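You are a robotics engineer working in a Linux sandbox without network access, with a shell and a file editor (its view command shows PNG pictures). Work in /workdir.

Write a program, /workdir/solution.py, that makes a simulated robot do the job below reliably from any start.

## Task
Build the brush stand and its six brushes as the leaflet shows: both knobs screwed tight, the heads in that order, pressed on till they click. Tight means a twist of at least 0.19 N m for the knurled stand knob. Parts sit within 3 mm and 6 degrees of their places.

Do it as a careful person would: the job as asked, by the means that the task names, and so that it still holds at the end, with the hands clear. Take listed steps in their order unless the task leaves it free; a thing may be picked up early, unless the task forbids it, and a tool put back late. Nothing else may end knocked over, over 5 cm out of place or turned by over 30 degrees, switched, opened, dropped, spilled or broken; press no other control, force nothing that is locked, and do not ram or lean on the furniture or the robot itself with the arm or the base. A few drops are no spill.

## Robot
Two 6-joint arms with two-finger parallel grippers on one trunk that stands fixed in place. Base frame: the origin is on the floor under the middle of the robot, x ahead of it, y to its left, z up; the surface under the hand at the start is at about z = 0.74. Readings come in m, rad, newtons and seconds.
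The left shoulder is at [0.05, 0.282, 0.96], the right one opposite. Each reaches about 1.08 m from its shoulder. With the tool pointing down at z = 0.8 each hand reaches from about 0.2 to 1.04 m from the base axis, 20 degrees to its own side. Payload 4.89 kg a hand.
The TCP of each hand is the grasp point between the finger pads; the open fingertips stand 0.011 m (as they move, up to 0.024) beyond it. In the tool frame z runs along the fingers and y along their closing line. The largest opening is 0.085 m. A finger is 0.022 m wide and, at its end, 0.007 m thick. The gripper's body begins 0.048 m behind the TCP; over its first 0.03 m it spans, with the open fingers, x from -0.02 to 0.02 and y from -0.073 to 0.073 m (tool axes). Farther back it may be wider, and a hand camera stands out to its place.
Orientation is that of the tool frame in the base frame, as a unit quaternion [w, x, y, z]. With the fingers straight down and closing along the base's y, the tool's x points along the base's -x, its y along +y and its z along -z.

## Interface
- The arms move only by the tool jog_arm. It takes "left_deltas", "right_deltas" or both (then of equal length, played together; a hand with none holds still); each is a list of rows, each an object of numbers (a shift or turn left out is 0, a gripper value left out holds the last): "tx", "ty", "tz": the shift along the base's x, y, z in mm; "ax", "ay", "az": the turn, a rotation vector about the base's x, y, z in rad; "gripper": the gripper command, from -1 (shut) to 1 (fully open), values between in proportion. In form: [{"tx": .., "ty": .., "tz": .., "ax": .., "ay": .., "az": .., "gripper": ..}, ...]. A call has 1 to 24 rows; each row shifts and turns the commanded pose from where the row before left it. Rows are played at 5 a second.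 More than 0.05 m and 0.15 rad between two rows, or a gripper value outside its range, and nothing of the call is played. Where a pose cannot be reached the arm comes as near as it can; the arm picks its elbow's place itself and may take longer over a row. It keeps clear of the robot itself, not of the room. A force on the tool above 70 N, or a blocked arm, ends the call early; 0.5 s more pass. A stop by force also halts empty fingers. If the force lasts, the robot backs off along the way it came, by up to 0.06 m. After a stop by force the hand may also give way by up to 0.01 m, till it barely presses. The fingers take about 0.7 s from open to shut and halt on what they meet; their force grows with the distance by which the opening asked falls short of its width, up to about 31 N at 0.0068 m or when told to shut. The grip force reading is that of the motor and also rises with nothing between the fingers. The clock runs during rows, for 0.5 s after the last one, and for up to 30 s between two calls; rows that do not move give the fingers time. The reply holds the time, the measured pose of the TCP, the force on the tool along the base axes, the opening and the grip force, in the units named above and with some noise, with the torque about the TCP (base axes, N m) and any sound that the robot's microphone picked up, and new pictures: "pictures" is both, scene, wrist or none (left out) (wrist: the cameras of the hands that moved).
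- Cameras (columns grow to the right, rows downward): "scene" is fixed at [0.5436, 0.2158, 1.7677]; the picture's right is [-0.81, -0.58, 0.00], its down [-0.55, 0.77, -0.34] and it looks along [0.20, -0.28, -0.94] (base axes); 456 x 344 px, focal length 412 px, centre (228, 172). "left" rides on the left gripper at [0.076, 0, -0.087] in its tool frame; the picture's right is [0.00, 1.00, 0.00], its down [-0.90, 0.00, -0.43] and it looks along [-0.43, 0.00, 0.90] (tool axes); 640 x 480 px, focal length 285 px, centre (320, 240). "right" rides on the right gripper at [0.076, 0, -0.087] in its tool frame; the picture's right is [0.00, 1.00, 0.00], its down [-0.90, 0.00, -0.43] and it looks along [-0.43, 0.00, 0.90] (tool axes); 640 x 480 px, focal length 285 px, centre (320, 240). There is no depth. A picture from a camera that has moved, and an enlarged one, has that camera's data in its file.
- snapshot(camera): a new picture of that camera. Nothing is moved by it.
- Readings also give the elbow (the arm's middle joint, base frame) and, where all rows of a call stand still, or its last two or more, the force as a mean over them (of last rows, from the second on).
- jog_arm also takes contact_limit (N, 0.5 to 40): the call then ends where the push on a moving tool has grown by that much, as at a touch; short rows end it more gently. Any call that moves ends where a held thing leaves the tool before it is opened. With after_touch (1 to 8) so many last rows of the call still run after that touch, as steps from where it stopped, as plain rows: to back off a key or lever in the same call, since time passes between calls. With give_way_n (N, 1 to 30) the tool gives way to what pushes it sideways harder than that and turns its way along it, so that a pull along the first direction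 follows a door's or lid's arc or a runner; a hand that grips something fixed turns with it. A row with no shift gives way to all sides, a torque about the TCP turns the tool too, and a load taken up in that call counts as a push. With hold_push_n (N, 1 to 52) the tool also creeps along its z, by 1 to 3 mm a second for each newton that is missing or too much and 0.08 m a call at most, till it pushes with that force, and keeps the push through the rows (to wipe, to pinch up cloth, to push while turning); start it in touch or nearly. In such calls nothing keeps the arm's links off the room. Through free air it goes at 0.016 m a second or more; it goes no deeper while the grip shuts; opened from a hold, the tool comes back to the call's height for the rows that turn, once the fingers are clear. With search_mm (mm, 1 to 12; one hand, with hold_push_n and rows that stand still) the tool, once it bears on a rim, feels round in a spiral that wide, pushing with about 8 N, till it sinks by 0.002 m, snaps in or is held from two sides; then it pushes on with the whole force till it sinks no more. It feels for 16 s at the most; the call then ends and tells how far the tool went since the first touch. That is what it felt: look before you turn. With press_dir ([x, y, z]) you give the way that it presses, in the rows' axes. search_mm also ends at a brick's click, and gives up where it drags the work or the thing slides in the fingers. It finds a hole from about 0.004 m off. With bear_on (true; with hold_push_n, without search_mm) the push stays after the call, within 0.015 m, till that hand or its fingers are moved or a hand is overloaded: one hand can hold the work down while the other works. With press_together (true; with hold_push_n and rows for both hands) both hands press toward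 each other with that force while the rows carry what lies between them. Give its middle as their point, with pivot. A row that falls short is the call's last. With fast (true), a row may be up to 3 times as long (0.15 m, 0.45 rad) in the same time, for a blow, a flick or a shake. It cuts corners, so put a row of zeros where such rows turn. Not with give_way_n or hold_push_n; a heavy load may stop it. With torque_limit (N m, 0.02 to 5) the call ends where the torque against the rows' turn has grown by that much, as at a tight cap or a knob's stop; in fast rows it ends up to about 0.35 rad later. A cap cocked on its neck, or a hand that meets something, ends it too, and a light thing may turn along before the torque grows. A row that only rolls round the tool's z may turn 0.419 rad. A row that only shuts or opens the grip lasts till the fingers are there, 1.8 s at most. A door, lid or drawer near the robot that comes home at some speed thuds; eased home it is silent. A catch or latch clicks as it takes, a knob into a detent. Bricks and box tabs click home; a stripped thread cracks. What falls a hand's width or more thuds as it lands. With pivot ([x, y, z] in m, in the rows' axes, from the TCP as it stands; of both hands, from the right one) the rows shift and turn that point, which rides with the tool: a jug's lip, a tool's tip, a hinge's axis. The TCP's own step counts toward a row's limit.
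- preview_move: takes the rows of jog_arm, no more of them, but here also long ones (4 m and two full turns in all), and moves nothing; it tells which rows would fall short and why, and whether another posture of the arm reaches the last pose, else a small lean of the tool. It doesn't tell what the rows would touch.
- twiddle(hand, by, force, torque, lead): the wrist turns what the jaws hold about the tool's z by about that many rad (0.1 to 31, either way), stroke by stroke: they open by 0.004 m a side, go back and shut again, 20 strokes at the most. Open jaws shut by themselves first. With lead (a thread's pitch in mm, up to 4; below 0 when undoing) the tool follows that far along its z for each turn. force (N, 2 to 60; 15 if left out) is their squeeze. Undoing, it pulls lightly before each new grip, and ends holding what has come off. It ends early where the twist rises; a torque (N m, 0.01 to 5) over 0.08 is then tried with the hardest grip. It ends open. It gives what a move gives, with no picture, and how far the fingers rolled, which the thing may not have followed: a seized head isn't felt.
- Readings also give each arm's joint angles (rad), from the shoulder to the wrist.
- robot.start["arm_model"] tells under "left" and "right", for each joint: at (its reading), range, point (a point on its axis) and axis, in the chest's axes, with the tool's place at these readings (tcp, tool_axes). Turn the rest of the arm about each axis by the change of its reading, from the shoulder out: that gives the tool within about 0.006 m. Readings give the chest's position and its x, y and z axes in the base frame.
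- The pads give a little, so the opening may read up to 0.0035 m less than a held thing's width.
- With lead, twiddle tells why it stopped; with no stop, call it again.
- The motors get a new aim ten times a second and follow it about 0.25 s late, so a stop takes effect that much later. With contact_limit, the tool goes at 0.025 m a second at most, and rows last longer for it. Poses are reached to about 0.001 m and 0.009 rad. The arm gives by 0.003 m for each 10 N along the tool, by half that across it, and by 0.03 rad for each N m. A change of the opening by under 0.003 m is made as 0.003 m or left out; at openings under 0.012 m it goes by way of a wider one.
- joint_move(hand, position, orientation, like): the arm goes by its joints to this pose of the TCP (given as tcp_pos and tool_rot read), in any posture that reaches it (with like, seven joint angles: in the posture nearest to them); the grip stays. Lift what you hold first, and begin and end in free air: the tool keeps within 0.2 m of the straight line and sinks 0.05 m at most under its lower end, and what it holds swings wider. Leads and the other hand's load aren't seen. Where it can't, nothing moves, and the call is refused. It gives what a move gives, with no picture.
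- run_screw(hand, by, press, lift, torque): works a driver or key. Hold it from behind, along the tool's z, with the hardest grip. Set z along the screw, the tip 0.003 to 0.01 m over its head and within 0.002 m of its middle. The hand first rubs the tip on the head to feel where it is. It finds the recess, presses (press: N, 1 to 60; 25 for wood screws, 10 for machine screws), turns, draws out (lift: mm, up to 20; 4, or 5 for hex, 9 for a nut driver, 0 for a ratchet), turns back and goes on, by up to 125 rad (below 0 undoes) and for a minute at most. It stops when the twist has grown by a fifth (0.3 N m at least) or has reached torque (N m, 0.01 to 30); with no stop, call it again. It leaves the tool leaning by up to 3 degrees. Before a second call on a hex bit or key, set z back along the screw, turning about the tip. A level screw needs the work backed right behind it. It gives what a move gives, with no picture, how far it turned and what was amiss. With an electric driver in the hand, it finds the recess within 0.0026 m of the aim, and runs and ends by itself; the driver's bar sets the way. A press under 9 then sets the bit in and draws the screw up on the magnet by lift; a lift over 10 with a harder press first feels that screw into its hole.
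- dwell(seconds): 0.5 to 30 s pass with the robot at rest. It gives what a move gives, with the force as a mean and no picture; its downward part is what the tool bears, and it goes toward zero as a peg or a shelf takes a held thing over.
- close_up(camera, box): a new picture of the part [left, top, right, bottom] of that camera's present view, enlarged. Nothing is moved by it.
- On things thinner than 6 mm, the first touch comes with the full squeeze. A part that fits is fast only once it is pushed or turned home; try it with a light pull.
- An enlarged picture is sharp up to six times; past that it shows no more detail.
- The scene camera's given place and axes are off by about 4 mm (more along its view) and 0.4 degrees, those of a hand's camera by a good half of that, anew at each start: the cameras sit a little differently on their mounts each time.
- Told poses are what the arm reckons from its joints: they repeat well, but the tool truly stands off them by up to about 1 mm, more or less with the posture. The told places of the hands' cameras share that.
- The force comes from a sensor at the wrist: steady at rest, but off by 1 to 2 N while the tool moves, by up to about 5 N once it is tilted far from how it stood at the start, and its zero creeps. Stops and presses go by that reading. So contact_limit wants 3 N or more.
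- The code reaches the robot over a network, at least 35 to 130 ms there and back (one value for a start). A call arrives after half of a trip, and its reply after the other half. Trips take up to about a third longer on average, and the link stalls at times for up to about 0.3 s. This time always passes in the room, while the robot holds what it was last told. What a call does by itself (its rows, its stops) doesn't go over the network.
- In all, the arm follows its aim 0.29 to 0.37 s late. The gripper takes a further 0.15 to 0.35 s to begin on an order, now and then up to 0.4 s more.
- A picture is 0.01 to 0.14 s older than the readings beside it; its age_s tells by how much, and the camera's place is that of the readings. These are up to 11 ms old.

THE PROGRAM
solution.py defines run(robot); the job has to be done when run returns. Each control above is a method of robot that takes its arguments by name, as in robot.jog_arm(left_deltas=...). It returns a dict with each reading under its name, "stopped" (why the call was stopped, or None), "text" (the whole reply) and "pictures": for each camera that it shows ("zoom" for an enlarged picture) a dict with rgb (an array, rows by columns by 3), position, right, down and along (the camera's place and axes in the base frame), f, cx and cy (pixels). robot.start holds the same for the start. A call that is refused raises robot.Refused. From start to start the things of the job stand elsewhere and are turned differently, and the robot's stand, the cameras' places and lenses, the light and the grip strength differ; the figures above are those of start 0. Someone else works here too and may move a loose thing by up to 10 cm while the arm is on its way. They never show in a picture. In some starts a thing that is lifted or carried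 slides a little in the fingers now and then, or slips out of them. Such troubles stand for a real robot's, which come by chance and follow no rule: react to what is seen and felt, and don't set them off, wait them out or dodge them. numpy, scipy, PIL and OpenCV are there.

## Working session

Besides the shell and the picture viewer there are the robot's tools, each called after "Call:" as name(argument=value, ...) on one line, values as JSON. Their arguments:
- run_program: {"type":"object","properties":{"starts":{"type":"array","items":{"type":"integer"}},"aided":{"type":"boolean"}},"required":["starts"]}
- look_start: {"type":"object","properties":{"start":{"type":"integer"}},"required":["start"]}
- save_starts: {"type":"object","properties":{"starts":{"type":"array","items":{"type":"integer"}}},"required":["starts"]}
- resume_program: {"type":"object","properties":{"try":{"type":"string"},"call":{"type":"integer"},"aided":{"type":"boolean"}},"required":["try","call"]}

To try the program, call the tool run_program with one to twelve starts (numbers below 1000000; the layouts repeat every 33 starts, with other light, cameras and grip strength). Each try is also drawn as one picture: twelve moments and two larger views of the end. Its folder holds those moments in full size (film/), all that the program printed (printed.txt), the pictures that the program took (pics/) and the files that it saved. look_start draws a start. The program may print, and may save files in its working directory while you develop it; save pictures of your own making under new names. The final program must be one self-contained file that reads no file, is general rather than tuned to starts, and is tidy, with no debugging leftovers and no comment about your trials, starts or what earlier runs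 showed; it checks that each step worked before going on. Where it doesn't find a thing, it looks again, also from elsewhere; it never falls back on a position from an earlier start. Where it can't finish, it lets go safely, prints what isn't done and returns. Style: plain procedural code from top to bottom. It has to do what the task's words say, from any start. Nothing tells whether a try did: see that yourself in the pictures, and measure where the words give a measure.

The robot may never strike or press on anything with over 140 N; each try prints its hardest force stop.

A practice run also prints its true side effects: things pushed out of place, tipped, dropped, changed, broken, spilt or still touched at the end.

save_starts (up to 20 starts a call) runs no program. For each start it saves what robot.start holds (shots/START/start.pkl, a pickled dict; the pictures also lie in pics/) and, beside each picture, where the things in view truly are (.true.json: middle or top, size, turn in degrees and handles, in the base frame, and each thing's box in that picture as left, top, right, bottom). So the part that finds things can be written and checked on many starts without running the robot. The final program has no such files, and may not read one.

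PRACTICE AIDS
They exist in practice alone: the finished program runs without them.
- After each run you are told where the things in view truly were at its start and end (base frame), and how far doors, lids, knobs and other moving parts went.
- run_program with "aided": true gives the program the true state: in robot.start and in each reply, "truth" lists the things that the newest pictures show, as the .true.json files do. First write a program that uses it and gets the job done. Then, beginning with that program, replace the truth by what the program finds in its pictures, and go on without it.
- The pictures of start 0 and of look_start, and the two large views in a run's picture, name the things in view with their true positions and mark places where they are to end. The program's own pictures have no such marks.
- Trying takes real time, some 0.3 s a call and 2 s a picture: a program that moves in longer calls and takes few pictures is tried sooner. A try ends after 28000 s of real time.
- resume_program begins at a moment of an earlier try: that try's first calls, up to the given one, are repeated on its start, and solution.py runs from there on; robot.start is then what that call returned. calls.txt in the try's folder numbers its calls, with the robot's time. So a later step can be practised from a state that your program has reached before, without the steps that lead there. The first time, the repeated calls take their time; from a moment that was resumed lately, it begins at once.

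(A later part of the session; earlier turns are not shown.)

Call:
run_program(starts=[29,9,14,1])

```text
start 29: the program ran to its end; ended at 1430 s after 644 calls; force stops 0; side effects: none; picture: runs/029_start29/film.png
truly, at the start (base frame, m): brush rail middle [0.921, -0.1, 0.772], turned -90.0 degrees; square stand post middle [0.886, -0.352, 0.794], turned -90.0 degrees; square stand post middle [0.886, -0.408, 0.794], turned -90.0 degrees; brush handle middle [0.766, 0.21, 0.81], turned -90.0 degrees; brush handle middle [0.766, 0.15, 0.81], turned -90.0 degrees; brush handle middle [0.826, 0.21, 0.81], turned -90.0 degrees; brush handle middle [0.826, 0.15, 0.81], turned -90.0 degrees; brush handle middle [0.886, 0.21, 0.81], turned -90.0 degrees; brush handle middle [0.886, 0.15, 0.81], turned -90.0 degrees; knurled stand knob middle [0.631, -0.297, 0.767], turned -71.0 degrees; knurled stand knob middle [0.926, -0.489, 0.753], turned -2.0 degrees; powder brush head middle [0.638, 0.014, 0.773], turned 108.0 degrees; blusher brush head middle [0.64, -0.164, 0.77], turned -27.0 degrees; buffing brush head middle [0.798, -0.365, 0.769], turned -24.0 degrees; highlighter brush head middle [0.706, 0.037, 0.769], turned -64.0 degrees; blending brush head middle [0.651, -0.241, 0.766], turned 69.0 degrees
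truly, at the end (base frame, m): brush rail middle [0.816, -0.1, 0.827], turned -90.0 degrees; square stand post middle [0.816, -0.255, 0.804], turned -93.0 degrees; brush handle middle [0.816, -0.166, 0.82], turned -95.0 degrees; brush handle middle [0.816, -0.21, 0.82], turned -79.0 degrees; brush handle middle [0.816, -0.078, 0.82], turned -98.0 degrees; brush handle middle [0.816, -0.122, 0.82], turned -89.0 degrees; brush handle middle [0.816, 0.01, 0.82], turned -96.0 degrees; brush handle middle [0.816, -0.034, 0.82], turned -92.0 degrees; knurled stand knob middle [0.816, -0.255, 0.84], turned -80.0 degrees; knurled stand knob middle [0.816, 0.055, 0.84], turned 41.0 degrees; powder brush head middle [0.816, 0.01, 0.898], turned -167.0 degrees; blusher brush head middle [0.816, -0.034, 0.894], turned -176.0 degrees; buffing brush head middle [0.816, -0.078, 0.888], turned -178.0 degrees; highlighter brush head middle [0.816, -0.122, 0.896], turned -8.0 degrees; blending brush head middle [0.816, -0.166, 0.889], turned -180.0 degrees; concealer brush head middle [0.816, -0.21, 0.885], turned 168.0 degrees

start 9: the program ran to its end; ended at 688 s after 299 calls; force stops 0; side effects: none; picture: runs/029_start9/film.png
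truly, at the start (base frame, m): brush rail middle [0.921, 0.0, 0.772], turned -90.0 degrees; square stand post middle [0.886, -0.252, 0.794], turned -90.0 degrees; square stand post middle [0.886, -0.308, 0.794], turned -90.0 degrees; brush handle middle [0.766, 0.31, 0.81], turned -90.0 degrees; brush handle middle [0.766, 0.25, 0.81], turned -90.0 degrees; brush handle middle [0.826, 0.31, 0.81], turned -90.0 degrees; brush handle middle [0.826, 0.25, 0.81], turned -90.0 degrees; brush handle middle [0.886, 0.31, 0.81], turned -90.0 degrees; brush handle middle [0.886, 0.25, 0.81], turned -90.0 degrees; knurled stand knob middle [0.728, -0.402, 0.749], turned 41.0 degrees; knurled stand knob middle [0.668, -0.275, 0.767], turned 154.0 degrees; powder brush head middle [0.714, -0.159, 0.773], turned 136.0 degrees; blusher brush head middle [0.71, 0.215, 0.77], turned -144.0 degrees; buffing brush head middle [0.815, -0.262, 0.77], turned -129.0 degrees; highlighter brush head middle [0.654, 0.041, 0.769], turned 14.0 degrees; blending brush head middle [0.802, -0.325, 0.766], turned 47.0 degrees
truly, at the end (base frame, m): brush rail middle [0.817, 0.0, 0.827], turned -90.0 degrees; square stand post middle [0.816, -0.155, 0.804], turned -93.0 degrees; brush handle middle [0.766, 0.31, 0.81], turned -90.0 degrees; brush handle middle [0.766, 0.25, 0.81], turned -90.0 degrees; brush handle middle [0.826, 0.31, 0.81], turned -90.0 degrees; brush handle middle [0.826, 0.25, 0.81], turned -90.0 degrees; brush handle middle [0.886, 0.31, 0.81], turned -90.0 degrees; brush handle middle [0.886, 0.25, 0.81], turned -90.0 degrees; knurled stand knob middle [0.624, -0.384, 0.749], turned 54.0 degrees; knurled stand knob middle [0.816, -0.155, 0.84], turned 139.0 degrees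; powder brush head middle [0.711, -0.162, 0.772], turned -169.0 degrees; blusher brush head middle [0.708, 0.218, 0.77], turned 154.0 degrees; buffing brush head middle [0.817, -0.264, 0.769], turned -67.0 degrees; highlighter brush head middle [0.654, 0.044, 0.769], turned 85.0 degrees; blending brush head middle [0.802, -0.323, 0.766], turned 83.0 degrees; concealer brush head middle [0.939, 0.191, 0.765], turned -100.0 degrees
Stopped. Not done: knob, handle, handle, handle, handle, handle, handle, powder head, blusher head, buffing head, highlighter head, blending head, concealer head

start 14: the program ran to its end; ended at 659 s after 352 calls; force stops 0; side effects: none; picture: runs/029_start14/film.png
truly, at the start (base frame, m): brush rail middle [0.921, 0.0, 0.772], turned -90.0 degrees; square stand post middle [0.886, -0.252, 0.794], turned -90.0 degrees; square stand post middle [0.886, -0.308, 0.794], turned -90.0 degrees; brush handle middle [0.766, 0.31, 0.81], turned -90.0 degrees; brush handle middle [0.766, 0.25, 0.81], turned -90.0 degrees; brush handle middle [0.826, 0.31, 0.81], turned -90.0 degrees; brush handle middle [0.826, 0.25, 0.81], turned -90.0 degrees; brush handle middle [0.886, 0.31, 0.81], turned -90.0 degrees; brush handle middle [0.886, 0.25, 0.81], turned -90.0 degrees; knurled stand knob middle [0.816, -0.217, 0.767], turned 103.0 degrees; knurled stand knob middle [0.842, -0.339, 0.767], turned 174.0 degrees; powder brush head middle [0.822, 0.215, 0.772], turned 99.0 degrees; blusher brush head middle [0.625, 0.247, 0.769], turned -96.0 degrees; buffing brush head middle [0.624, 0.132, 0.768], turned 81.0 degrees; highlighter brush head middle [0.704, -0.194, 0.769], turned -65.0 degrees; blending brush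 head middle [0.734, 0.169, 0.766], turned 103.0 degrees
truly, at the end (base frame, m): brush rail middle [0.922, 0.0, 0.772], turned -90.0 degrees; square stand post middle [0.816, 0.155, 0.804], turned -89.0 degrees; square stand post middle [0.816, -0.155, 0.804], turned -90.0 degrees; brush handle middle [0.766, 0.31, 0.81], turned -90.0 degrees; brush handle middle [0.766, 0.25, 0.81], turned -90.0 degrees; brush handle middle [0.826, 0.31, 0.81], turned -90.0 degrees; brush handle middle [0.826, 0.25, 0.81], turned -90.0 degrees; brush handle middle [0.886, 0.31, 0.81], turned -90.0 degrees; brush handle middle [0.886, 0.25, 0.81], turned -90.0 degrees; knurled stand knob middle [0.816, -0.217, 0.767], turned 103.0 degrees; knurled stand knob middle [0.842, -0.339, 0.767], turned 174.0 degrees; powder brush head middle [0.858, 0.219, 0.772], turned 106.0 degrees; blusher brush head middle [0.625, 0.247, 0.769], turned -96.0 degrees; buffing brush head middle [0.624, 0.132, 0.768], turned 80.0 degrees; highlighter brush head middle [0.704, -0.194, 0.769], turned -65.0 degrees; blending brush head middle [0.734, 0.169, 0.766], turned 103.0 degrees
Stopped. Not done: rail, knob, knob, handle, handle, handle, handle, handle, handle, powder head, blusher head, buffing head, highlighter head, blending head, concealer head

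start 1: the program ran to its end; ended at 539 s after 551 calls; force stops 0; side effects: none; picture: runs/029_start1/film.png
truly, at the start (base frame, m): brush rail middle [0.921, 0.05, 0.772], turned -90.0 degrees; square stand post middle [0.886, -0.202, 0.794], turned -90.0 degrees; square stand post middle [0.886, -0.258, 0.794], turned -90.0 degrees; brush handle middle [0.766, 0.36, 0.81], turned -90.0 degrees; brush handle middle [0.766, 0.3, 0.81], turned -90.0 degrees; brush handle middle [0.826, 0.36, 0.81], turned -90.0 degrees; brush handle middle [0.826, 0.3, 0.81], turned -90.0 degrees; brush handle middle [0.886, 0.36, 0.81], turned -90.0 degrees; brush handle middle [0.886, 0.3, 0.81], turned -90.0 degrees; knurled stand knob middle [0.825, -0.293, 0.767], turned 134.0 degrees; knurled stand knob middle [0.605, -0.129, 0.753], turned -88.0 degrees; powder brush head middle [0.602, -0.016, 0.766], turned 153.0 degrees; blusher brush head middle [0.833, 0.437, 0.752], turned 109.0 degrees; buffing brush head middle [0.64, -0.196, 0.769], turned 64.0 degrees; highlighter brush head middle [0.688, 0.359, 0.769], turned 165.0 degrees; blending brush head middle [0.728, -0.264, 0.766], turned 37.0 degrees
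truly, at the end (base frame, m): brush rail middle [0.921, 0.05, 0.772], turned -90.0 degrees; square stand post middle [0.886, -0.202, 0.794], turned -90.0 degrees; square stand post middle [0.886, -0.258, 0.794], turned -90.0 degrees; brush handle middle [0.766, 0.36, 0.81], turned -90.0 degrees; brush handle middle [0.766, 0.3, 0.81], turned -90.0 degrees; brush handle middle [0.826, 0.36, 0.81], turned -90.0 degrees; brush handle middle [0.826, 0.3, 0.81], turned -90.0 degrees; brush handle middle [0.886, 0.36, 0.81], turned -90.0 degrees; brush handle middle [0.886, 0.3, 0.81], turned -90.0 degrees; knurled stand knob middle [0.825, -0.293, 0.767], turned 134.0 degrees; knurled stand knob middle [0.605, -0.129, 0.753], turned -88.0 degrees; powder brush head middle [0.602, -0.016, 0.766], turned 153.0 degrees; blusher brush head middle [0.833, 0.437, 0.752], turned 109.0 degrees; buffing brush head middle [0.64, -0.196, 0.769], turned 64.0 degrees; highlighter brush head middle [0.688, 0.359, 0.769], turned 165.0 degrees; blending brush head middle [0.728, -0.264, 0.766], turned 37.0 degrees
Stopped. Not done: post, post, rail, knob, knob, handle, handle, handle, handle, handle, handle, powder head, blusher head, buffing head, highlighter head, blending head, concealer head
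```

```bash
cd /workdir; python3 tools/sum.py 029 | cut -c1-600 | head -90
```

```text
029_start1 found3  p155@109
   #132 p was not where it had been /132/179/215/264/314/369/428/482/519
   #551 Stopped. Not done: p, p, rail, knob, knob, hle, hle, hl END 539s
029_start14 found8 [push powd@114][push powd@124] p155@134. p-155@158. rail0@182
   #201 rail does not sit well in fingers [down rail]/206
   #221 rail has moved 0.27[ 0.1  0.3 -0. ]0.0/223
   #237 rail has moved 0.30[ 0.  -0.1 -0. ]0.0/239
   #253 rail has moved 0.28[ 0.3  0.1 -0. ]0.0/255
   #269 rail has moved 0.32[ 0.1  0.5 -0. ]0.0/271
   #285 rail has moved 0.28[ 0.   0.2 -0. ]0.0/287
   #301 rail has moved 0.32[ 0.3  0.  -0. ]0.0/303
   #317 rail has moved 0.33[ 0.2 -0.  -0. ]0.0/319
   #333 rail has moved 0.29[ 0. -0. -0.]0.0/335
   #349 rail has moved 0.32[-0.1 -0.  -0. ]0.0
   #352 Stopped. Not done: rail, knob, knob, hle, hle, hle, hle, h END 659s
029_start29 found8  p155@101. p-155@124. rail0@148{slid-1.5}. knob-155@180{slid-5.6}. knob155@210{slid2.6}[down knob]/225{slid-3.5}[down knob]/242[down knob]/265[down knob]/286. h-110@317. h-66@342. h-22@366. h22@392{slid2.2}. h66@416. h110@440{slid2.7}. powd110@463. blus66@492. buff22@521.<short@549> high-22@553. blen-66@584.<short@609> conc-110@613.<short@639> END 1430s
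029_start9 found8  p155@95. p-155@119. rail0@142{slid-0.9}. knob-155@174. knob155@203[push knob@207]/212[push knob@216]/221[push knob@225]/230[push knob@234]/239
   #248 knob was not where it had been /248[push knob@252]/257[push knob@261]/266[push knob@270]/277[push knob@283]/288
   #299 Stopped. Not done: knob, hle, hle, hle, hle, hle, hl END 688s
```

```bash
cd /workdir; wc -l src/*.py; ls runs | tail -10; ls tools
```

```text
  176 src/1_geo.py
  251 src/2_see.py
  229 src/3_move.py
  241 src/4_find.py
  182 src/5_plan.py
  239 src/6_handle.py
  140 src/7_build.py
 1458 total
024_start32
024_start5
025_start26
026_start26
027_start26
028_start26
029_start1
029_start14
029_start29
029_start9
build.sh
ev.py
last.sh
lib0.py
lib1.py
mont.py
off.py
sub.py
sum.py
tab.py
truth.py
vis.py
```

```bash
cd /workdir; cat src/1_geo.py src/2_see.py
```

```text
"""Builds the make-up brush stand: posts, rail, knobs, handles, heads.

Lengths are in mm. Places are given in the stand's frame, whose origin is the middle of the marble base's top;
each hand measures that frame with its own camera. A pose is a 4 x 4 matrix. A part's z runs from the end that
goes down to the end that goes up, and its origin is the middle of the lower end.
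"""
import functools
import itertools

import cv2
import numpy as np
from scipy.spatial.transform import Rotation

X, Y, Z = np.eye(3)
SIDE = {"left": 1, "right": -1}

# The kit.
HEADS = ["powder head", "blusher head", "buffing head", "highlighter head", "blending head", "concealer head"]
POST_HOLES = [155.0, -155.0]
HANDLE_HOLES = [110.0, 66.0, 22.0, -22.0, -66.0, -110.0]
HOLE_FLOOR, RAIL_SEAT, RAIL_TOP, STUD_TOP, HEAD_SEAT, SPIGOT_TOP = -10.0, 45.0, 53.0, 63.0, 85.0, 95.0
TIGHT, THREAD_PITCH = 0.27, 1.25

# For each kind: the height of its lower end where it meets what takes it, and the height below which it is in.
FITS = {"post": (0, -6), "rail": (STUD_TOP, RAIL_SEAT + 3.5), "knob": (STUD_TOP, STUD_TOP - 1.5), "handle": (RAIL_TOP, -5)}
FITS |= {kind: (SPIGOT_TOP, SPIGOT_TOP - 3.5) for kind in HEADS}

# Ways to hold a part for fitting it: the tool's tilts from the part's axis, best first, and the heights on that axis
# at which the fingers cross it. Heads that flare are held by the straight end of the ferrule.
GRIPS = {"post": ((45, 55, 35, 65), (42,)), "rail": ((40, 25, 10), (4,)), "knob": ((0,), (18,)),
         "handle": ((45, 55, 65, 35), (87,))}
GRIPS |= {kind: ((82, 72, 62, 55), (2, -1) if kind in HEADS[:4] else (7, 3, 11, -1)) for kind in HEADS}

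# The work place: heights, and boxes as (middle x, middle y, half x, half y, corner radius, top).
TABLE, MAT = -38.0, -20.0
MAT_BOX = (-30, 0, 171, 370, 0, MAT)
BASE_BOX = (0, 0, 37.5, 175, 0, 0)
RAIL_BOX = (0, 0, 18, 170, 0, RAIL_TOP)
FIXTURES = [MAT_BOX, BASE_BOX, (70, -280, 18, 51, 0, -7), (9, 250, 77, 14, 0, 12), (9, 310, 77, 14, 0, 12),
            (105, 88, 30, 6, 0, -10), (105, -88, 30, 6, 0, -10)]
FIXTURES += [(-123, y, 0, 0, 4.5, -9) for y in np.linspace(-172.5, 172.5, 6)]
RACKED = [("rail", (105, 0, -10))] + [("post", (70, y, MAT)) for y in (-252, -308)]
RACKED += [("handle", (x, y, MAT)) for x in (-50, 10, 70) for y in (250, 310)]
WORK_AREA = (-10, 0, 260, 540, 0, TABLE)
LEAFLET_FOOT, LEAFLET_HALF_WIDTH = 180, 270

# Colours beside the marble's white: hue, its tolerance, least and most saturation, least and most brightness.
COLOURS = {
    "gold": (42, 13, 0.48, 1.1, 0.15, 9), "brown": (20, 10, 0.3, 0.7, 0.06, 0.6), "pink": (340, 13, 0.3, 0.65, 0.2, 9),
    "purple": (268, 22, 0.3, 1.1, 0.08, 9), "teal": (175, 22, 0.3, 1.1, 0.08, 9), "black": (0, 999, -1, 0.28, -1, 0.36),
    "white": (0, 999, -1, 0.18, 0.36, 9), "rose": (0, 19, 0.12, 0.36, 0.25, 9), "copper": (11, 13, 0.26, 0.66, 0.2, 9),
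    "steel": (0, 999, -1, 0.16, 0.2, 9), "walnut": (22, 12, 0.24, 0.8, 0.1, 0.58), "marble": (0, 999, -1, 0.4, 0.42, 9),
}
LYING_SPREAD = [6, 6, 10, 0.14, 0.14, 0.15]
BRISTLES = ("brown", "pink", "black", "white", "purple", "teal")

# The robot: the camera on the tool, and the arm's base, links and wrist.
CAMERA_PLACE = np.array([76.0, 0.0, -87.0])
CAMERA_AXES = np.array([[0, -0.9025, -0.4307], [1, 0, 0], [0, -0.4307, 0.9025]])
ARM_BASE, UPPER_ARM, FOREARM, ARM_OFFSET, WRIST, TOOL = (60, 420, 960), 425, 392, 134, 100, 242
MOST_ROLL = 2.95

# Views for the left hand, mirrored for the right, as (x, y, heading, tilt).
CALIBRATION_VIEWS = [(0, 70, 0, -15), (0, 100, 70, 10), (0, 110, 20, 35), (0, 0, 0, 30), (0, -110, -15, 35),
                     (0, -40, -60, 25), (0, 40, -90, 0), (0, 60, -140, 0)]
SURVEY_VIEWS = [(40, 90, -80, 10), (-130, 110, 0, -10), (-110, 330, 0, 0), (120, 280, 0, 5), (30, 400, 80, 0)]


def unit(vector):
    return vector / np.linalg.norm(vector, axis=-1, keepdims=True)


def pose_of(place=(0, 0, 0), axes=np.eye(3)):
    pose = np.eye(4)
    pose[:3, :3], pose[:3, 3] = axes, place
    return pose


def turn(axis, degrees):
    return Rotation.from_rotvec(np.radians(degrees) * np.asarray(axis, float)).as_matrix()


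def motion(six):
    return pose_of(six[:3], Rotation.from_rotvec(six[3:6]).as_matrix())


def inverse(pose):
    return pose_of(-pose[:3, :3].T @ pose[:3, 3], pose[:3, :3].T)


def moved(pose, points):
    return np.asarray(points, float) @ pose[:3, :3].T + pose[:3, 3]


def shifted(pose, shift):
    return pose_of(pose[:3, 3] + shift, pose[:3, :3])


def leaning(heading, lean):
    """Axes whose z leans from straight up toward the heading and whose y stays level."""
    return turn(Z, heading) @ turn(Y, lean)


def pointing(heading, tilt):
    """Tool axes whose z tilts from straight down toward the heading, with the camera behind."""
    return leaning(heading, 180 - tilt)


def round_body(*profile):
    angles = np.linspace(0, 2 * np.pi, 48, endpoint=False)
    return np.array([(r * np.cos(a), r * np.sin(a), z) for z, r in profile for a in angles])


def box_body(half_x, half_y, *heights):
    return np.array(list(itertools.product((-half_x, half_x), (-half_y, half_y), heights)), float)


def shape_of(colours, pieces, holes, height, width):
    """A shape: the colours it is known by, its convex pieces with their colours, its holes with the side they face,
    the height of its first colour's middle, and the width at which it is held."""
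    corners = np.vstack([points for _, points in pieces or holes])
    return {"colours": colours, "pieces": pieces, "holes": holes, "middle": height, "width": width, "corners": corners,
            "size": np.ptp(corners, axis=0).max()}


def head_shape(colour, flare, *bristles):
    pieces = [("gold", round_body((0, 7.9), (13, 7.9))), ("gold", round_body((13, 7.9), (28, flare))),
              (colour, round_body((28, flare), *bristles))]
    return shape_of(["gold", colour], pieces, [(-1, round_body((0, 4.45)))], 14, 15.8)


def row_of_holes(for_handles, for_posts):
    return [(1, for_handles + y * Y) for y in HANDLE_HOLES] + [(1, for_posts + y * Y) for y in POST_HOLES]


SHAPES = {
    "powder head": head_shape("brown", 11.2, (46, 17), (53, 17.6), (58, 16.4), (63, 13), (67, 7.5), (69, 2)),
    "blusher head": head_shape("pink", 9.8, (42, 14), (50, 14.5), (56, 11.8), (60, 8), (63, 2)),
    "buffing head": head_shape("black", 10.8, (48, 15.2), (50, 12)),
    "highlighter head": head_shape("white", 8.4, (36, 10.6), (43, 11.2), (50, 10.4), (58, 7), (66, 1.5)),
    "blending head": head_shape("purple", 6, (35, 7.6), (41, 8.2), (46, 7), (51, 3.5), (53, 1)),
    "concealer head": head_shape("teal", 5.5, (34, 6.4), (39, 6.1), (42, 4.5), (45, 1)),
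    "knob": shape_of(["gold"], [("gold", round_body((0, 11.9), (1, 12.75), (17, 12.75), (18, 11.9)))], [], 9, 25.5),
    "handle": shape_of(["rose"], [("rose", round_body((0, 3.5), (1.3, 4.8), (36, 7), (95.3, 7), (96, 6.4))),
                                  ("steel", round_body((96, 4.4), (104, 4.4), (105, 3.5)))], [], 55, 13.5),
    "post": shape_of(["copper"], [("copper", np.vstack([box_body(8, 7.6, 0, 54.8), box_body(7.6, 8, 0, 54.8)])),
                                  ("steel", round_body((55, 3.9), (72, 3.9), (73, 2.9)))], [], 28, 16),
    "stud": shape_of(["steel"], [("steel", round_body((0, 3.9), (9, 3.9), (10, 2.9)))], [], 5, 7.8),
    "rail": shape_of(["walnut"], [("walnut", box_body(18, 170, 0, 8))],
                     row_of_holes(round_body((8, 7.5)), round_body((8, 4.5))), 4, 36),
    "base": shape_of(["marble"], [], row_of_holes(round_body((0, 5.85)), box_body(8.5, 8.5, 0)), 0, 75),
}


def middle(kind, pose):
    return moved(pose, SHAPES[kind]["middle"] * Z)


def resting(kind, spot, axes):
    """The pose of a part that has its middle at the spot."""
    return pose_of(spot - SHAPES[kind]["middle"] * axes[:, 2], axes)


def fingertip(opening):
    """How far the fingertips stand beyond the TCP."""
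    return np.sqrt(57.5 ** 2 - (opening / 2 - 5.5) ** 2) - 33


def gripper_boxes(opening):
    """The hand as boxes (low corner, high corner) in tool axes."""
    tip, pad = fingertip(opening), opening / 2
    finger = np.array([[(-11, pad, tip - 6), (11, pad + 6.5, tip)], [(-11, pad, tip - 38), (11, pad + 13, tip - 6)],
                       [(-14, pad + 6, tip - 60), (14, pad + 33, tip - 38)], [(-20, pad / 2, -97), (20, 66 + pad / 4, tip - 60)]])
    body = [[(-20, -40, -97), (20, 40, -48)], [(-38, -38, -160), (38, 38, -97)], [(-55, -25, -122), (-30, 25, -80)],
            [(63, -25, -117), (95, 25, -82)], [(-42, -42, -285), (42, 42, -160)]]
    return np.vstack([finger, np.sort(finger * (1, -1, 1), axis=1), body])


# ---------------------------------------------------------------- Seeing

def colour_map(picture, colour):
    """How well each pixel has the colour, from 0 to 1."""
    if colour not in picture["maps"]:
        hue, saturation, value = cv2.split(picture["hsv"])
        usual, tolerance, pale, rich, dark, bright = COLOURS[colour]
        if colour == "gold":
            # Its reflections are as pale as the wooden racks, but yellower.
            pale = pale - 0.045 * np.clip(hue - 36, 0, 4)
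        margins = [(tolerance - abs((hue - usual + 180) % 360 - 180)) / 6, (saturation - pale) / 0.08,
                   (rich - saturation) / 0.08, (value - dark) / 0.08, (bright - value) / 0.12]
        match = np.clip(0.5 + np.min(margins, axis=0), 0, 1)
        if colour == "white":
            # White bristles differ from the table by their dark streaks.
            streaks = cv2.morphologyEx(value, cv2.MORPH_BLACKHAT, np.ones((7, 7))) > 0.04 * value + 0.008
            streaked = np.clip(5 * cv2.GaussianBlur(streaks.astype(np.float32), (0, 0), 3) - 0.5, 0, 1)
            match = cv2.morphologyEx(match * streaked, cv2.MORPH_CLOSE, np.ones((15, 15)))
        picture["maps"][colour] = match
    return picture["maps"][colour]


def sample(image, pixels):
    grid = (pixels - 0.5).astype(np.float32).reshape(-1, pixels.shape[-2], 2)
    values = cv2.remap(image, grid, None, cv2.INTER_LINEAR, borderMode=cv2.BORDER_REPLICATE)
    return values.reshape(pixels.shape[:-1] + image.shape[2:])


def project(picture, points):
    """Pixels of points given in the camera's axes."""
    return picture["centre"] + picture["f"] * points[..., :2] / np.maximum(points[..., 2:], 1)


def in_view(picture, points):
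    """Which of the points, in the camera's axes, are in the picture and not behind the hand's own fingers."""
    pixels = project(picture, points)
    seen = (points[:, 2] > 20) & np.all((pixels > 3) & (pixels < np.array(picture["rgb"].shape[1::-1]) - 3), axis=1)
    rays = points[seen] @ CAMERA_AXES.T + 1e-9
    boxes = gripper_boxes(picture["opening"])[:9] + (0, 0, 0)
    ends = np.sort((boxes[:, :, None] - CAMERA_PLACE) / rays, axis=1)
    enter, leave = ends[:, 0].max(axis=2), ends[:, 1].min(axis=2)
    seen[seen] = ~np.any((enter < leave) & (enter > 0) & (enter < 0.97), axis=0)
    return seen


def hull_samples(picture, placing, corners):
    """Points round a convex body's outline, their outward directions in the picture, and the outline's sides."""
    pixels = project(picture, moved(placing, corners))
    ring = cv2.convexHull(pixels.astype(np.float32), returnPoints=False)[:, 0]
    ring = np.append(ring, ring[0])
    sides = np.diff(pixels[ring], axis=0) + 1e-9
    outward = unit(sides[:, ::-1] * (1, -1))
    walked = np.append(0, np.cumsum(np.linalg.norm(sides, axis=1)))
    count = int(np.clip(walked[-1] * np.linalg.norm(placing[:3, 3]) / picture["f"] / 1.2, 16, 200))
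    stops = (np.arange(count) + 0.5) * walked[-1] / count
    points = np.column_stack([np.interp(stops, walked, corners[ring, k]) for k in range(3)])
    return points, outward[np.searchsorted(walked, stops) - 1], (outward, np.sum(outward * pixels[ring[:-1]], axis=1))


def outline(picture, kind, placing):
    """The edges that a part so placed before the camera shows, as (colour, points, directions away from it)."""
    shape, eye = SHAPES[kind], inverse(placing)[:3, 3]
    hulls = [hull_samples(picture, placing, corners) for _, corners in shape["pieces"]]
    colours = [colour for colour, _ in shape["pieces"]]
    remote = [max(corners[:, 2].min() - eye[2], eye[2] - corners[:, 2].max()) for _, corners in shape["pieces"]]
    edges = {}
    for i, (points, outward, _) in enumerate(hulls):
        beyond = project(picture, moved(placing, points)) + outward
        keep = np.ones(len(points), bool)
        for j, (_, _, (sides, limits)) in enumerate(hulls):
            covered = np.all(beyond @ sides.T < limits, axis=1)
            if j != i and (remote[j] < remote[i] or colours[j] == colours[i]):
                keep &= ~covered
            elif j != i:
                edges.setdefault(colours[j], []).append((points[covered], -outward[covered]))
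        edges.setdefault(colours[i], []).append((points[keep], outward[keep]))
    for side, corners in shape["holes"]:
        if side * unit(eye - corners[0])[2] > 0.12:
            points, outward, _ = hull_samples(picture, placing, corners)
            edges.setdefault(shape["colours"][0], []).append((points, -outward))
    shown = []
    for colour, lots in edges.items():
        points, outward = map(np.vstack, zip(*lots))
        seen = in_view(picture, moved(placing, points))
        if kind == "handle" and picture["holding"]:
            seen &= points[:, 2] < 60
        elif kind in ("post", "handle") and not picture["holding"]:
            places, covers = moved(picture["camera"] @ placing, points), np.array(FIXTURES + [RAIL_BOX] * (kind == "handle"))
            seen &= np.all((distances(places, covers) > 0) | (places[:, 2:] > covers[:, 5] + 2), axis=1)
        if seen.sum() > 5:
            shown.append((colour, points[seen], outward[seen]))
    return shown


def edge_offsets(picture, colour, pixels, outward, reach):
    """Per edge point: how many pixels outward the colour's true edge lies, and how plain it is."""
    offsets = np.arange(-16, 17) * max(reach / 11, 0.5)
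    along = outward[:, ::-1] * (1, -1)
    grid = pixels[:, None] + offsets[:, None] * outward[:, None]
    match = sample(colour_map(picture, colour), grid)
    shade = np.mean([sample(picture["rgb"], grid + k * along[:, None]) for k in (-1.5, 0, 1.5)], axis=0)
    sums = np.cumsum(match, axis=1)
    step = (2 * sums[:, 4:-4] - match[:, 4:-4] - sums[:, 8:] - sums[:, :-8] + match[:, :-8]) / 4
    change = np.linalg.norm(shade[:, 5:-3] - shade[:, 3:-5], axis=2)
    strength = change * (0.1 + np.maximum(step, 0)) * np.exp(-0.5 * (offsets[4:-4] / max(reach * 0.7, 2)) ** 2) + 1e-6
    near = abs(np.arange(25) - strength.argmax(axis=1)[:, None]) <= 2
    weight = near * strength ** 3
    best = strength.max(axis=1)
    return weight @ offsets[4:-4] / weight.sum(axis=1), best / (best + 0.03)


def fit_edges(kind, pictures, placing, spread, reach, x):
    """Finds the numbers x, expected within their spread of zero, for which placing(x, picture) lays the part's edges
    on those in the pictures. Edges are sought within reach mm at first, then ever nearer; all may be a little swollen."""
    x, prior = np.append(x, 0), 1 / np.square([*spread, 0.1])
    for span in np.geomspace(reach, 0.4, 9):
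        normal, right = np.diag(prior), -x * prior
        for picture in pictures:
            now = placing(x, picture)
            nudged = [placing(x + step, picture) for step in 1e-4 * np.eye(len(x))[:-1]]
            for colour, points, outward in outline(picture, kind, now):
                pixels = project(picture, moved(now, points))
                scale = picture["f"] / np.linalg.norm(moved(now, points), axis=1).mean()
                offset, plain = edge_offsets(picture, colour, pixels + x[-1] * scale * outward, outward, span * scale)
                slopes = [np.sum((project(picture, moved(n, points)) - pixels) * outward, axis=1) / 1e-4 for n in nudged]
                slopes = np.array(slopes + [np.full(len(points), scale)])
                noise = max(0.4 * span * scale, 0.6) + scale * (0.8 if colour in BRISTLES else 0.1)
                weight = plain ** 2 / (noise ** 2 + offset ** 2)
                normal += (slopes * weight) @ slopes.T
                right += (slopes * weight) @ offset
        x = x + np.linalg.solve(normal, right)
    return x


def contrast(picture, kind, pose, shifts=np.zeros((1, 2)), depth=1.5):
    """How plainly the part's colours end at its outline, from 0 to 1, for each shift in the picture."""
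    placing = inverse(picture["camera"]) @ pose
    step = depth * scale_at(picture, middle(kind, pose))
    scores = {}
    for colour, points, outward in outline(picture, kind, placing):
        pixels, match = project(picture, moved(placing, points)) + shifts[:, None], colour_map(picture, colour)
        scores[colour] = np.mean(sample(match, pixels - step * outward) * (1 - sample(match, pixels + step * outward)), axis=1)
    needed = SHAPES[kind]["colours"]
    return np.prod([scores.get(colour, np.zeros(len(shifts))) for colour in needed], axis=0) ** (1 / len(needed))


def best_match(picture, kind, poses, span):
    """Of the poses, each shifted across the view by up to span mm: the best contrast, that pose's number, the shift."""
    steps = np.linspace(-span, span, 13)
    shifts, axes = np.array(list(itertools.product(steps, steps))), picture["camera"][:3, :3]
    best = -1, None, None
    for number, pose in enumerate(poses):
        distance = max((middle(kind, pose) - picture["camera"][:3, 3]) @ axes[:, 2], 20)
        scores = contrast(picture, kind, pose, shifts * picture["f"] / distance, max(span / 5, 1.5))
        if scores.max() > best[0]:
            best = scores.max(), number, axes[:, :2] @ shifts[scores.argmax()]
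    return best


def refine(kind, pose, pictures, spread, pivot=None, span=9):
    """The pose fitted to the pictures, and how plainly the part shows there. The spread says how far it may have
    shifted along and turned about the pivot's axes; it is sought within span mm."""
    pivot = pose_of(middle(kind, pose)) if pivot is None else pivot
    axes = pivot[:3, :3]

    def changed(x):
        return pivot @ motion(x) @ inverse(pivot) @ pose

    freest = 3 + np.argmax(spread[3:])
    turns = [np.eye(6)[freest] * share * spread[freest] for share in (0, -0.7, 0.7, -1.4, 1.4, -2.1, 2.1)]
    normal, right, best = np.diag(1 / np.square(spread[:3])), np.zeros(3), (-1, None)
    for picture in pictures:
        score, number, shift = best_match(picture, kind, map(changed, turns), span)
        ray = unit(middle(kind, pose) + shift - picture["camera"][:3, 3]) @ axes
        across = (np.eye(3) - np.outer(ray, ray)) * (3 * score) ** 4
        normal, right, best = normal + across, right + across @ (shift @ axes), max(best, (score, number))
    x = turns[best[1]] + np.append(np.linalg.solve(normal, right), np.zeros(3))
    x = fit_edges(kind, pictures, lambda x, picture: inverse(picture["camera"]) @ changed(x), spread, span / 3, x)
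    return changed(x), np.mean([contrast(picture, kind, changed(x))[0] for picture in pictures])


def hole_on_top(picture, pose):
    """Evidence that a knob's hole is at the end which its pose calls the top: above zero for, below zero against."""
    facing = unit(picture["camera"][:3, 3] - middle("knob", pose)) @ pose[:3, 2]
    rings = [moved(inverse(picture["camera"]) @ pose, round_body((18 * (facing > 0), radius))) for radius in (2.5, 7)]
    inner, outer = (sample(picture["rgb"], project(picture, ring)) for ring in rings)
    difference = np.percentile(np.linalg.norm(inner - outer, axis=1) / np.linalg.norm(outer + 0.01, axis=1), 60)
    return np.clip(difference - 0.1, -0.1, 0.1) * np.sign(facing) * max(abs(facing) - 0.25, 0)


def scale_at(picture, spot):
    """Pixels to the mm at a spot."""
    return picture["f"] / np.linalg.norm(spot - picture["camera"][:3, 3])


def above_ground(picture, ray, height):
    """The place on a ray from the camera that is so high above the ground."""
    eye, level = picture["camera"][:3, 3], MAT
    for _ in range(2):
        place = eye + ray * (level + height - eye[2]) / min(ray[2], -0.01)
        level = ground(place)
    return place


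def patches(picture, colour):
    """The places of a colour's patches in the work area: the thickest spots of gold, or the middles of others."""
    blur = scale_at(picture, picture["camera"][:3, 3] * (1, 1, 0))
    mask = (cv2.GaussianBlur(colour_map(picture, colour), (0, 0), blur) > 0.5).astype(np.uint8)
    thickness, places = cv2.distanceTransform(mask, cv2.DIST_L2, 5), []
    _, labels, _, middles = cv2.connectedComponentsWithStats(mask)
    while 1.5 < thickness.max() < 999:
        _, radius, _, pixel = cv2.minMaxLoc(thickness)
        label = labels[pixel[::-1]]
        where = pixel if colour == "gold" else middles[label]
        place = above_ground(picture, picture["camera"][:3, :3] @ [*(where - picture["centre"]) / picture["f"], 1], 9)
        scale = scale_at(picture, place)
        cv2.circle(thickness, pixel, int(max(radius + 6 * scale, 15 * scale, 4)), 0, -1)
        if colour != "gold":
            thickness[labels == label] = 0
        if radius > 2.6 * scale and distances(place[None], np.array([WORK_AREA]))[0, 0] <= 0:
            places.append(place)
    return places


def attitudes(kind):
    """The ways a part may rest: the height of its middle, and its axes for each heading."""
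    if kind == "rail":
        return [(8, [turn(Z, heading) for heading in range(0, 180, 3)])]
    upright = [turn(Z, heading) for heading in range(0, 90, 15 if kind == "post" else 90)]
    lying = [leaning(heading, 83 if kind in HEADS else 90) for heading in range(0, 180 if kind == "knob" else 360, 10)]
    return [(SHAPES[kind]["width"] / 2 + (kind in HEADS), lying), (SHAPES[kind]["middle"], upright)]


def recognise(picture, kind, place):
    """The part of that kind which best explains the patch at a place, with how plainly and wholly it shows."""
    shape, eye = SHAPES[kind], picture["camera"][:3, 3]
    part, span = {"kind": kind, "score": 0}, max(9, shape["size"] / 8)
    if colour_map(picture, shape["colours"][-1]).sum() < 60 * scale_at(picture, place) ** 2:
        return part
    for height, choices in attitudes(kind):
        spot = above_ground(picture, place - eye, height)
        score, number, shift = best_match(picture, kind, [resting(kind, spot, axes) for axes in choices], span)
        if score > 0.25:
            pose = resting(kind, above_ground(picture, spot + shift - eye, height), choices[number])
            pose, score = refine(kind, pose, [picture], [5, 5, 0.4, 0.03, 0.03, 0.06], span=span)
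            score *= in_view(picture, moved(inverse(picture["camera"]) @ pose, shape["corners"])).mean()
            if score > part["score"]:
                part.update(pose=pose, score=score)
    return part
```

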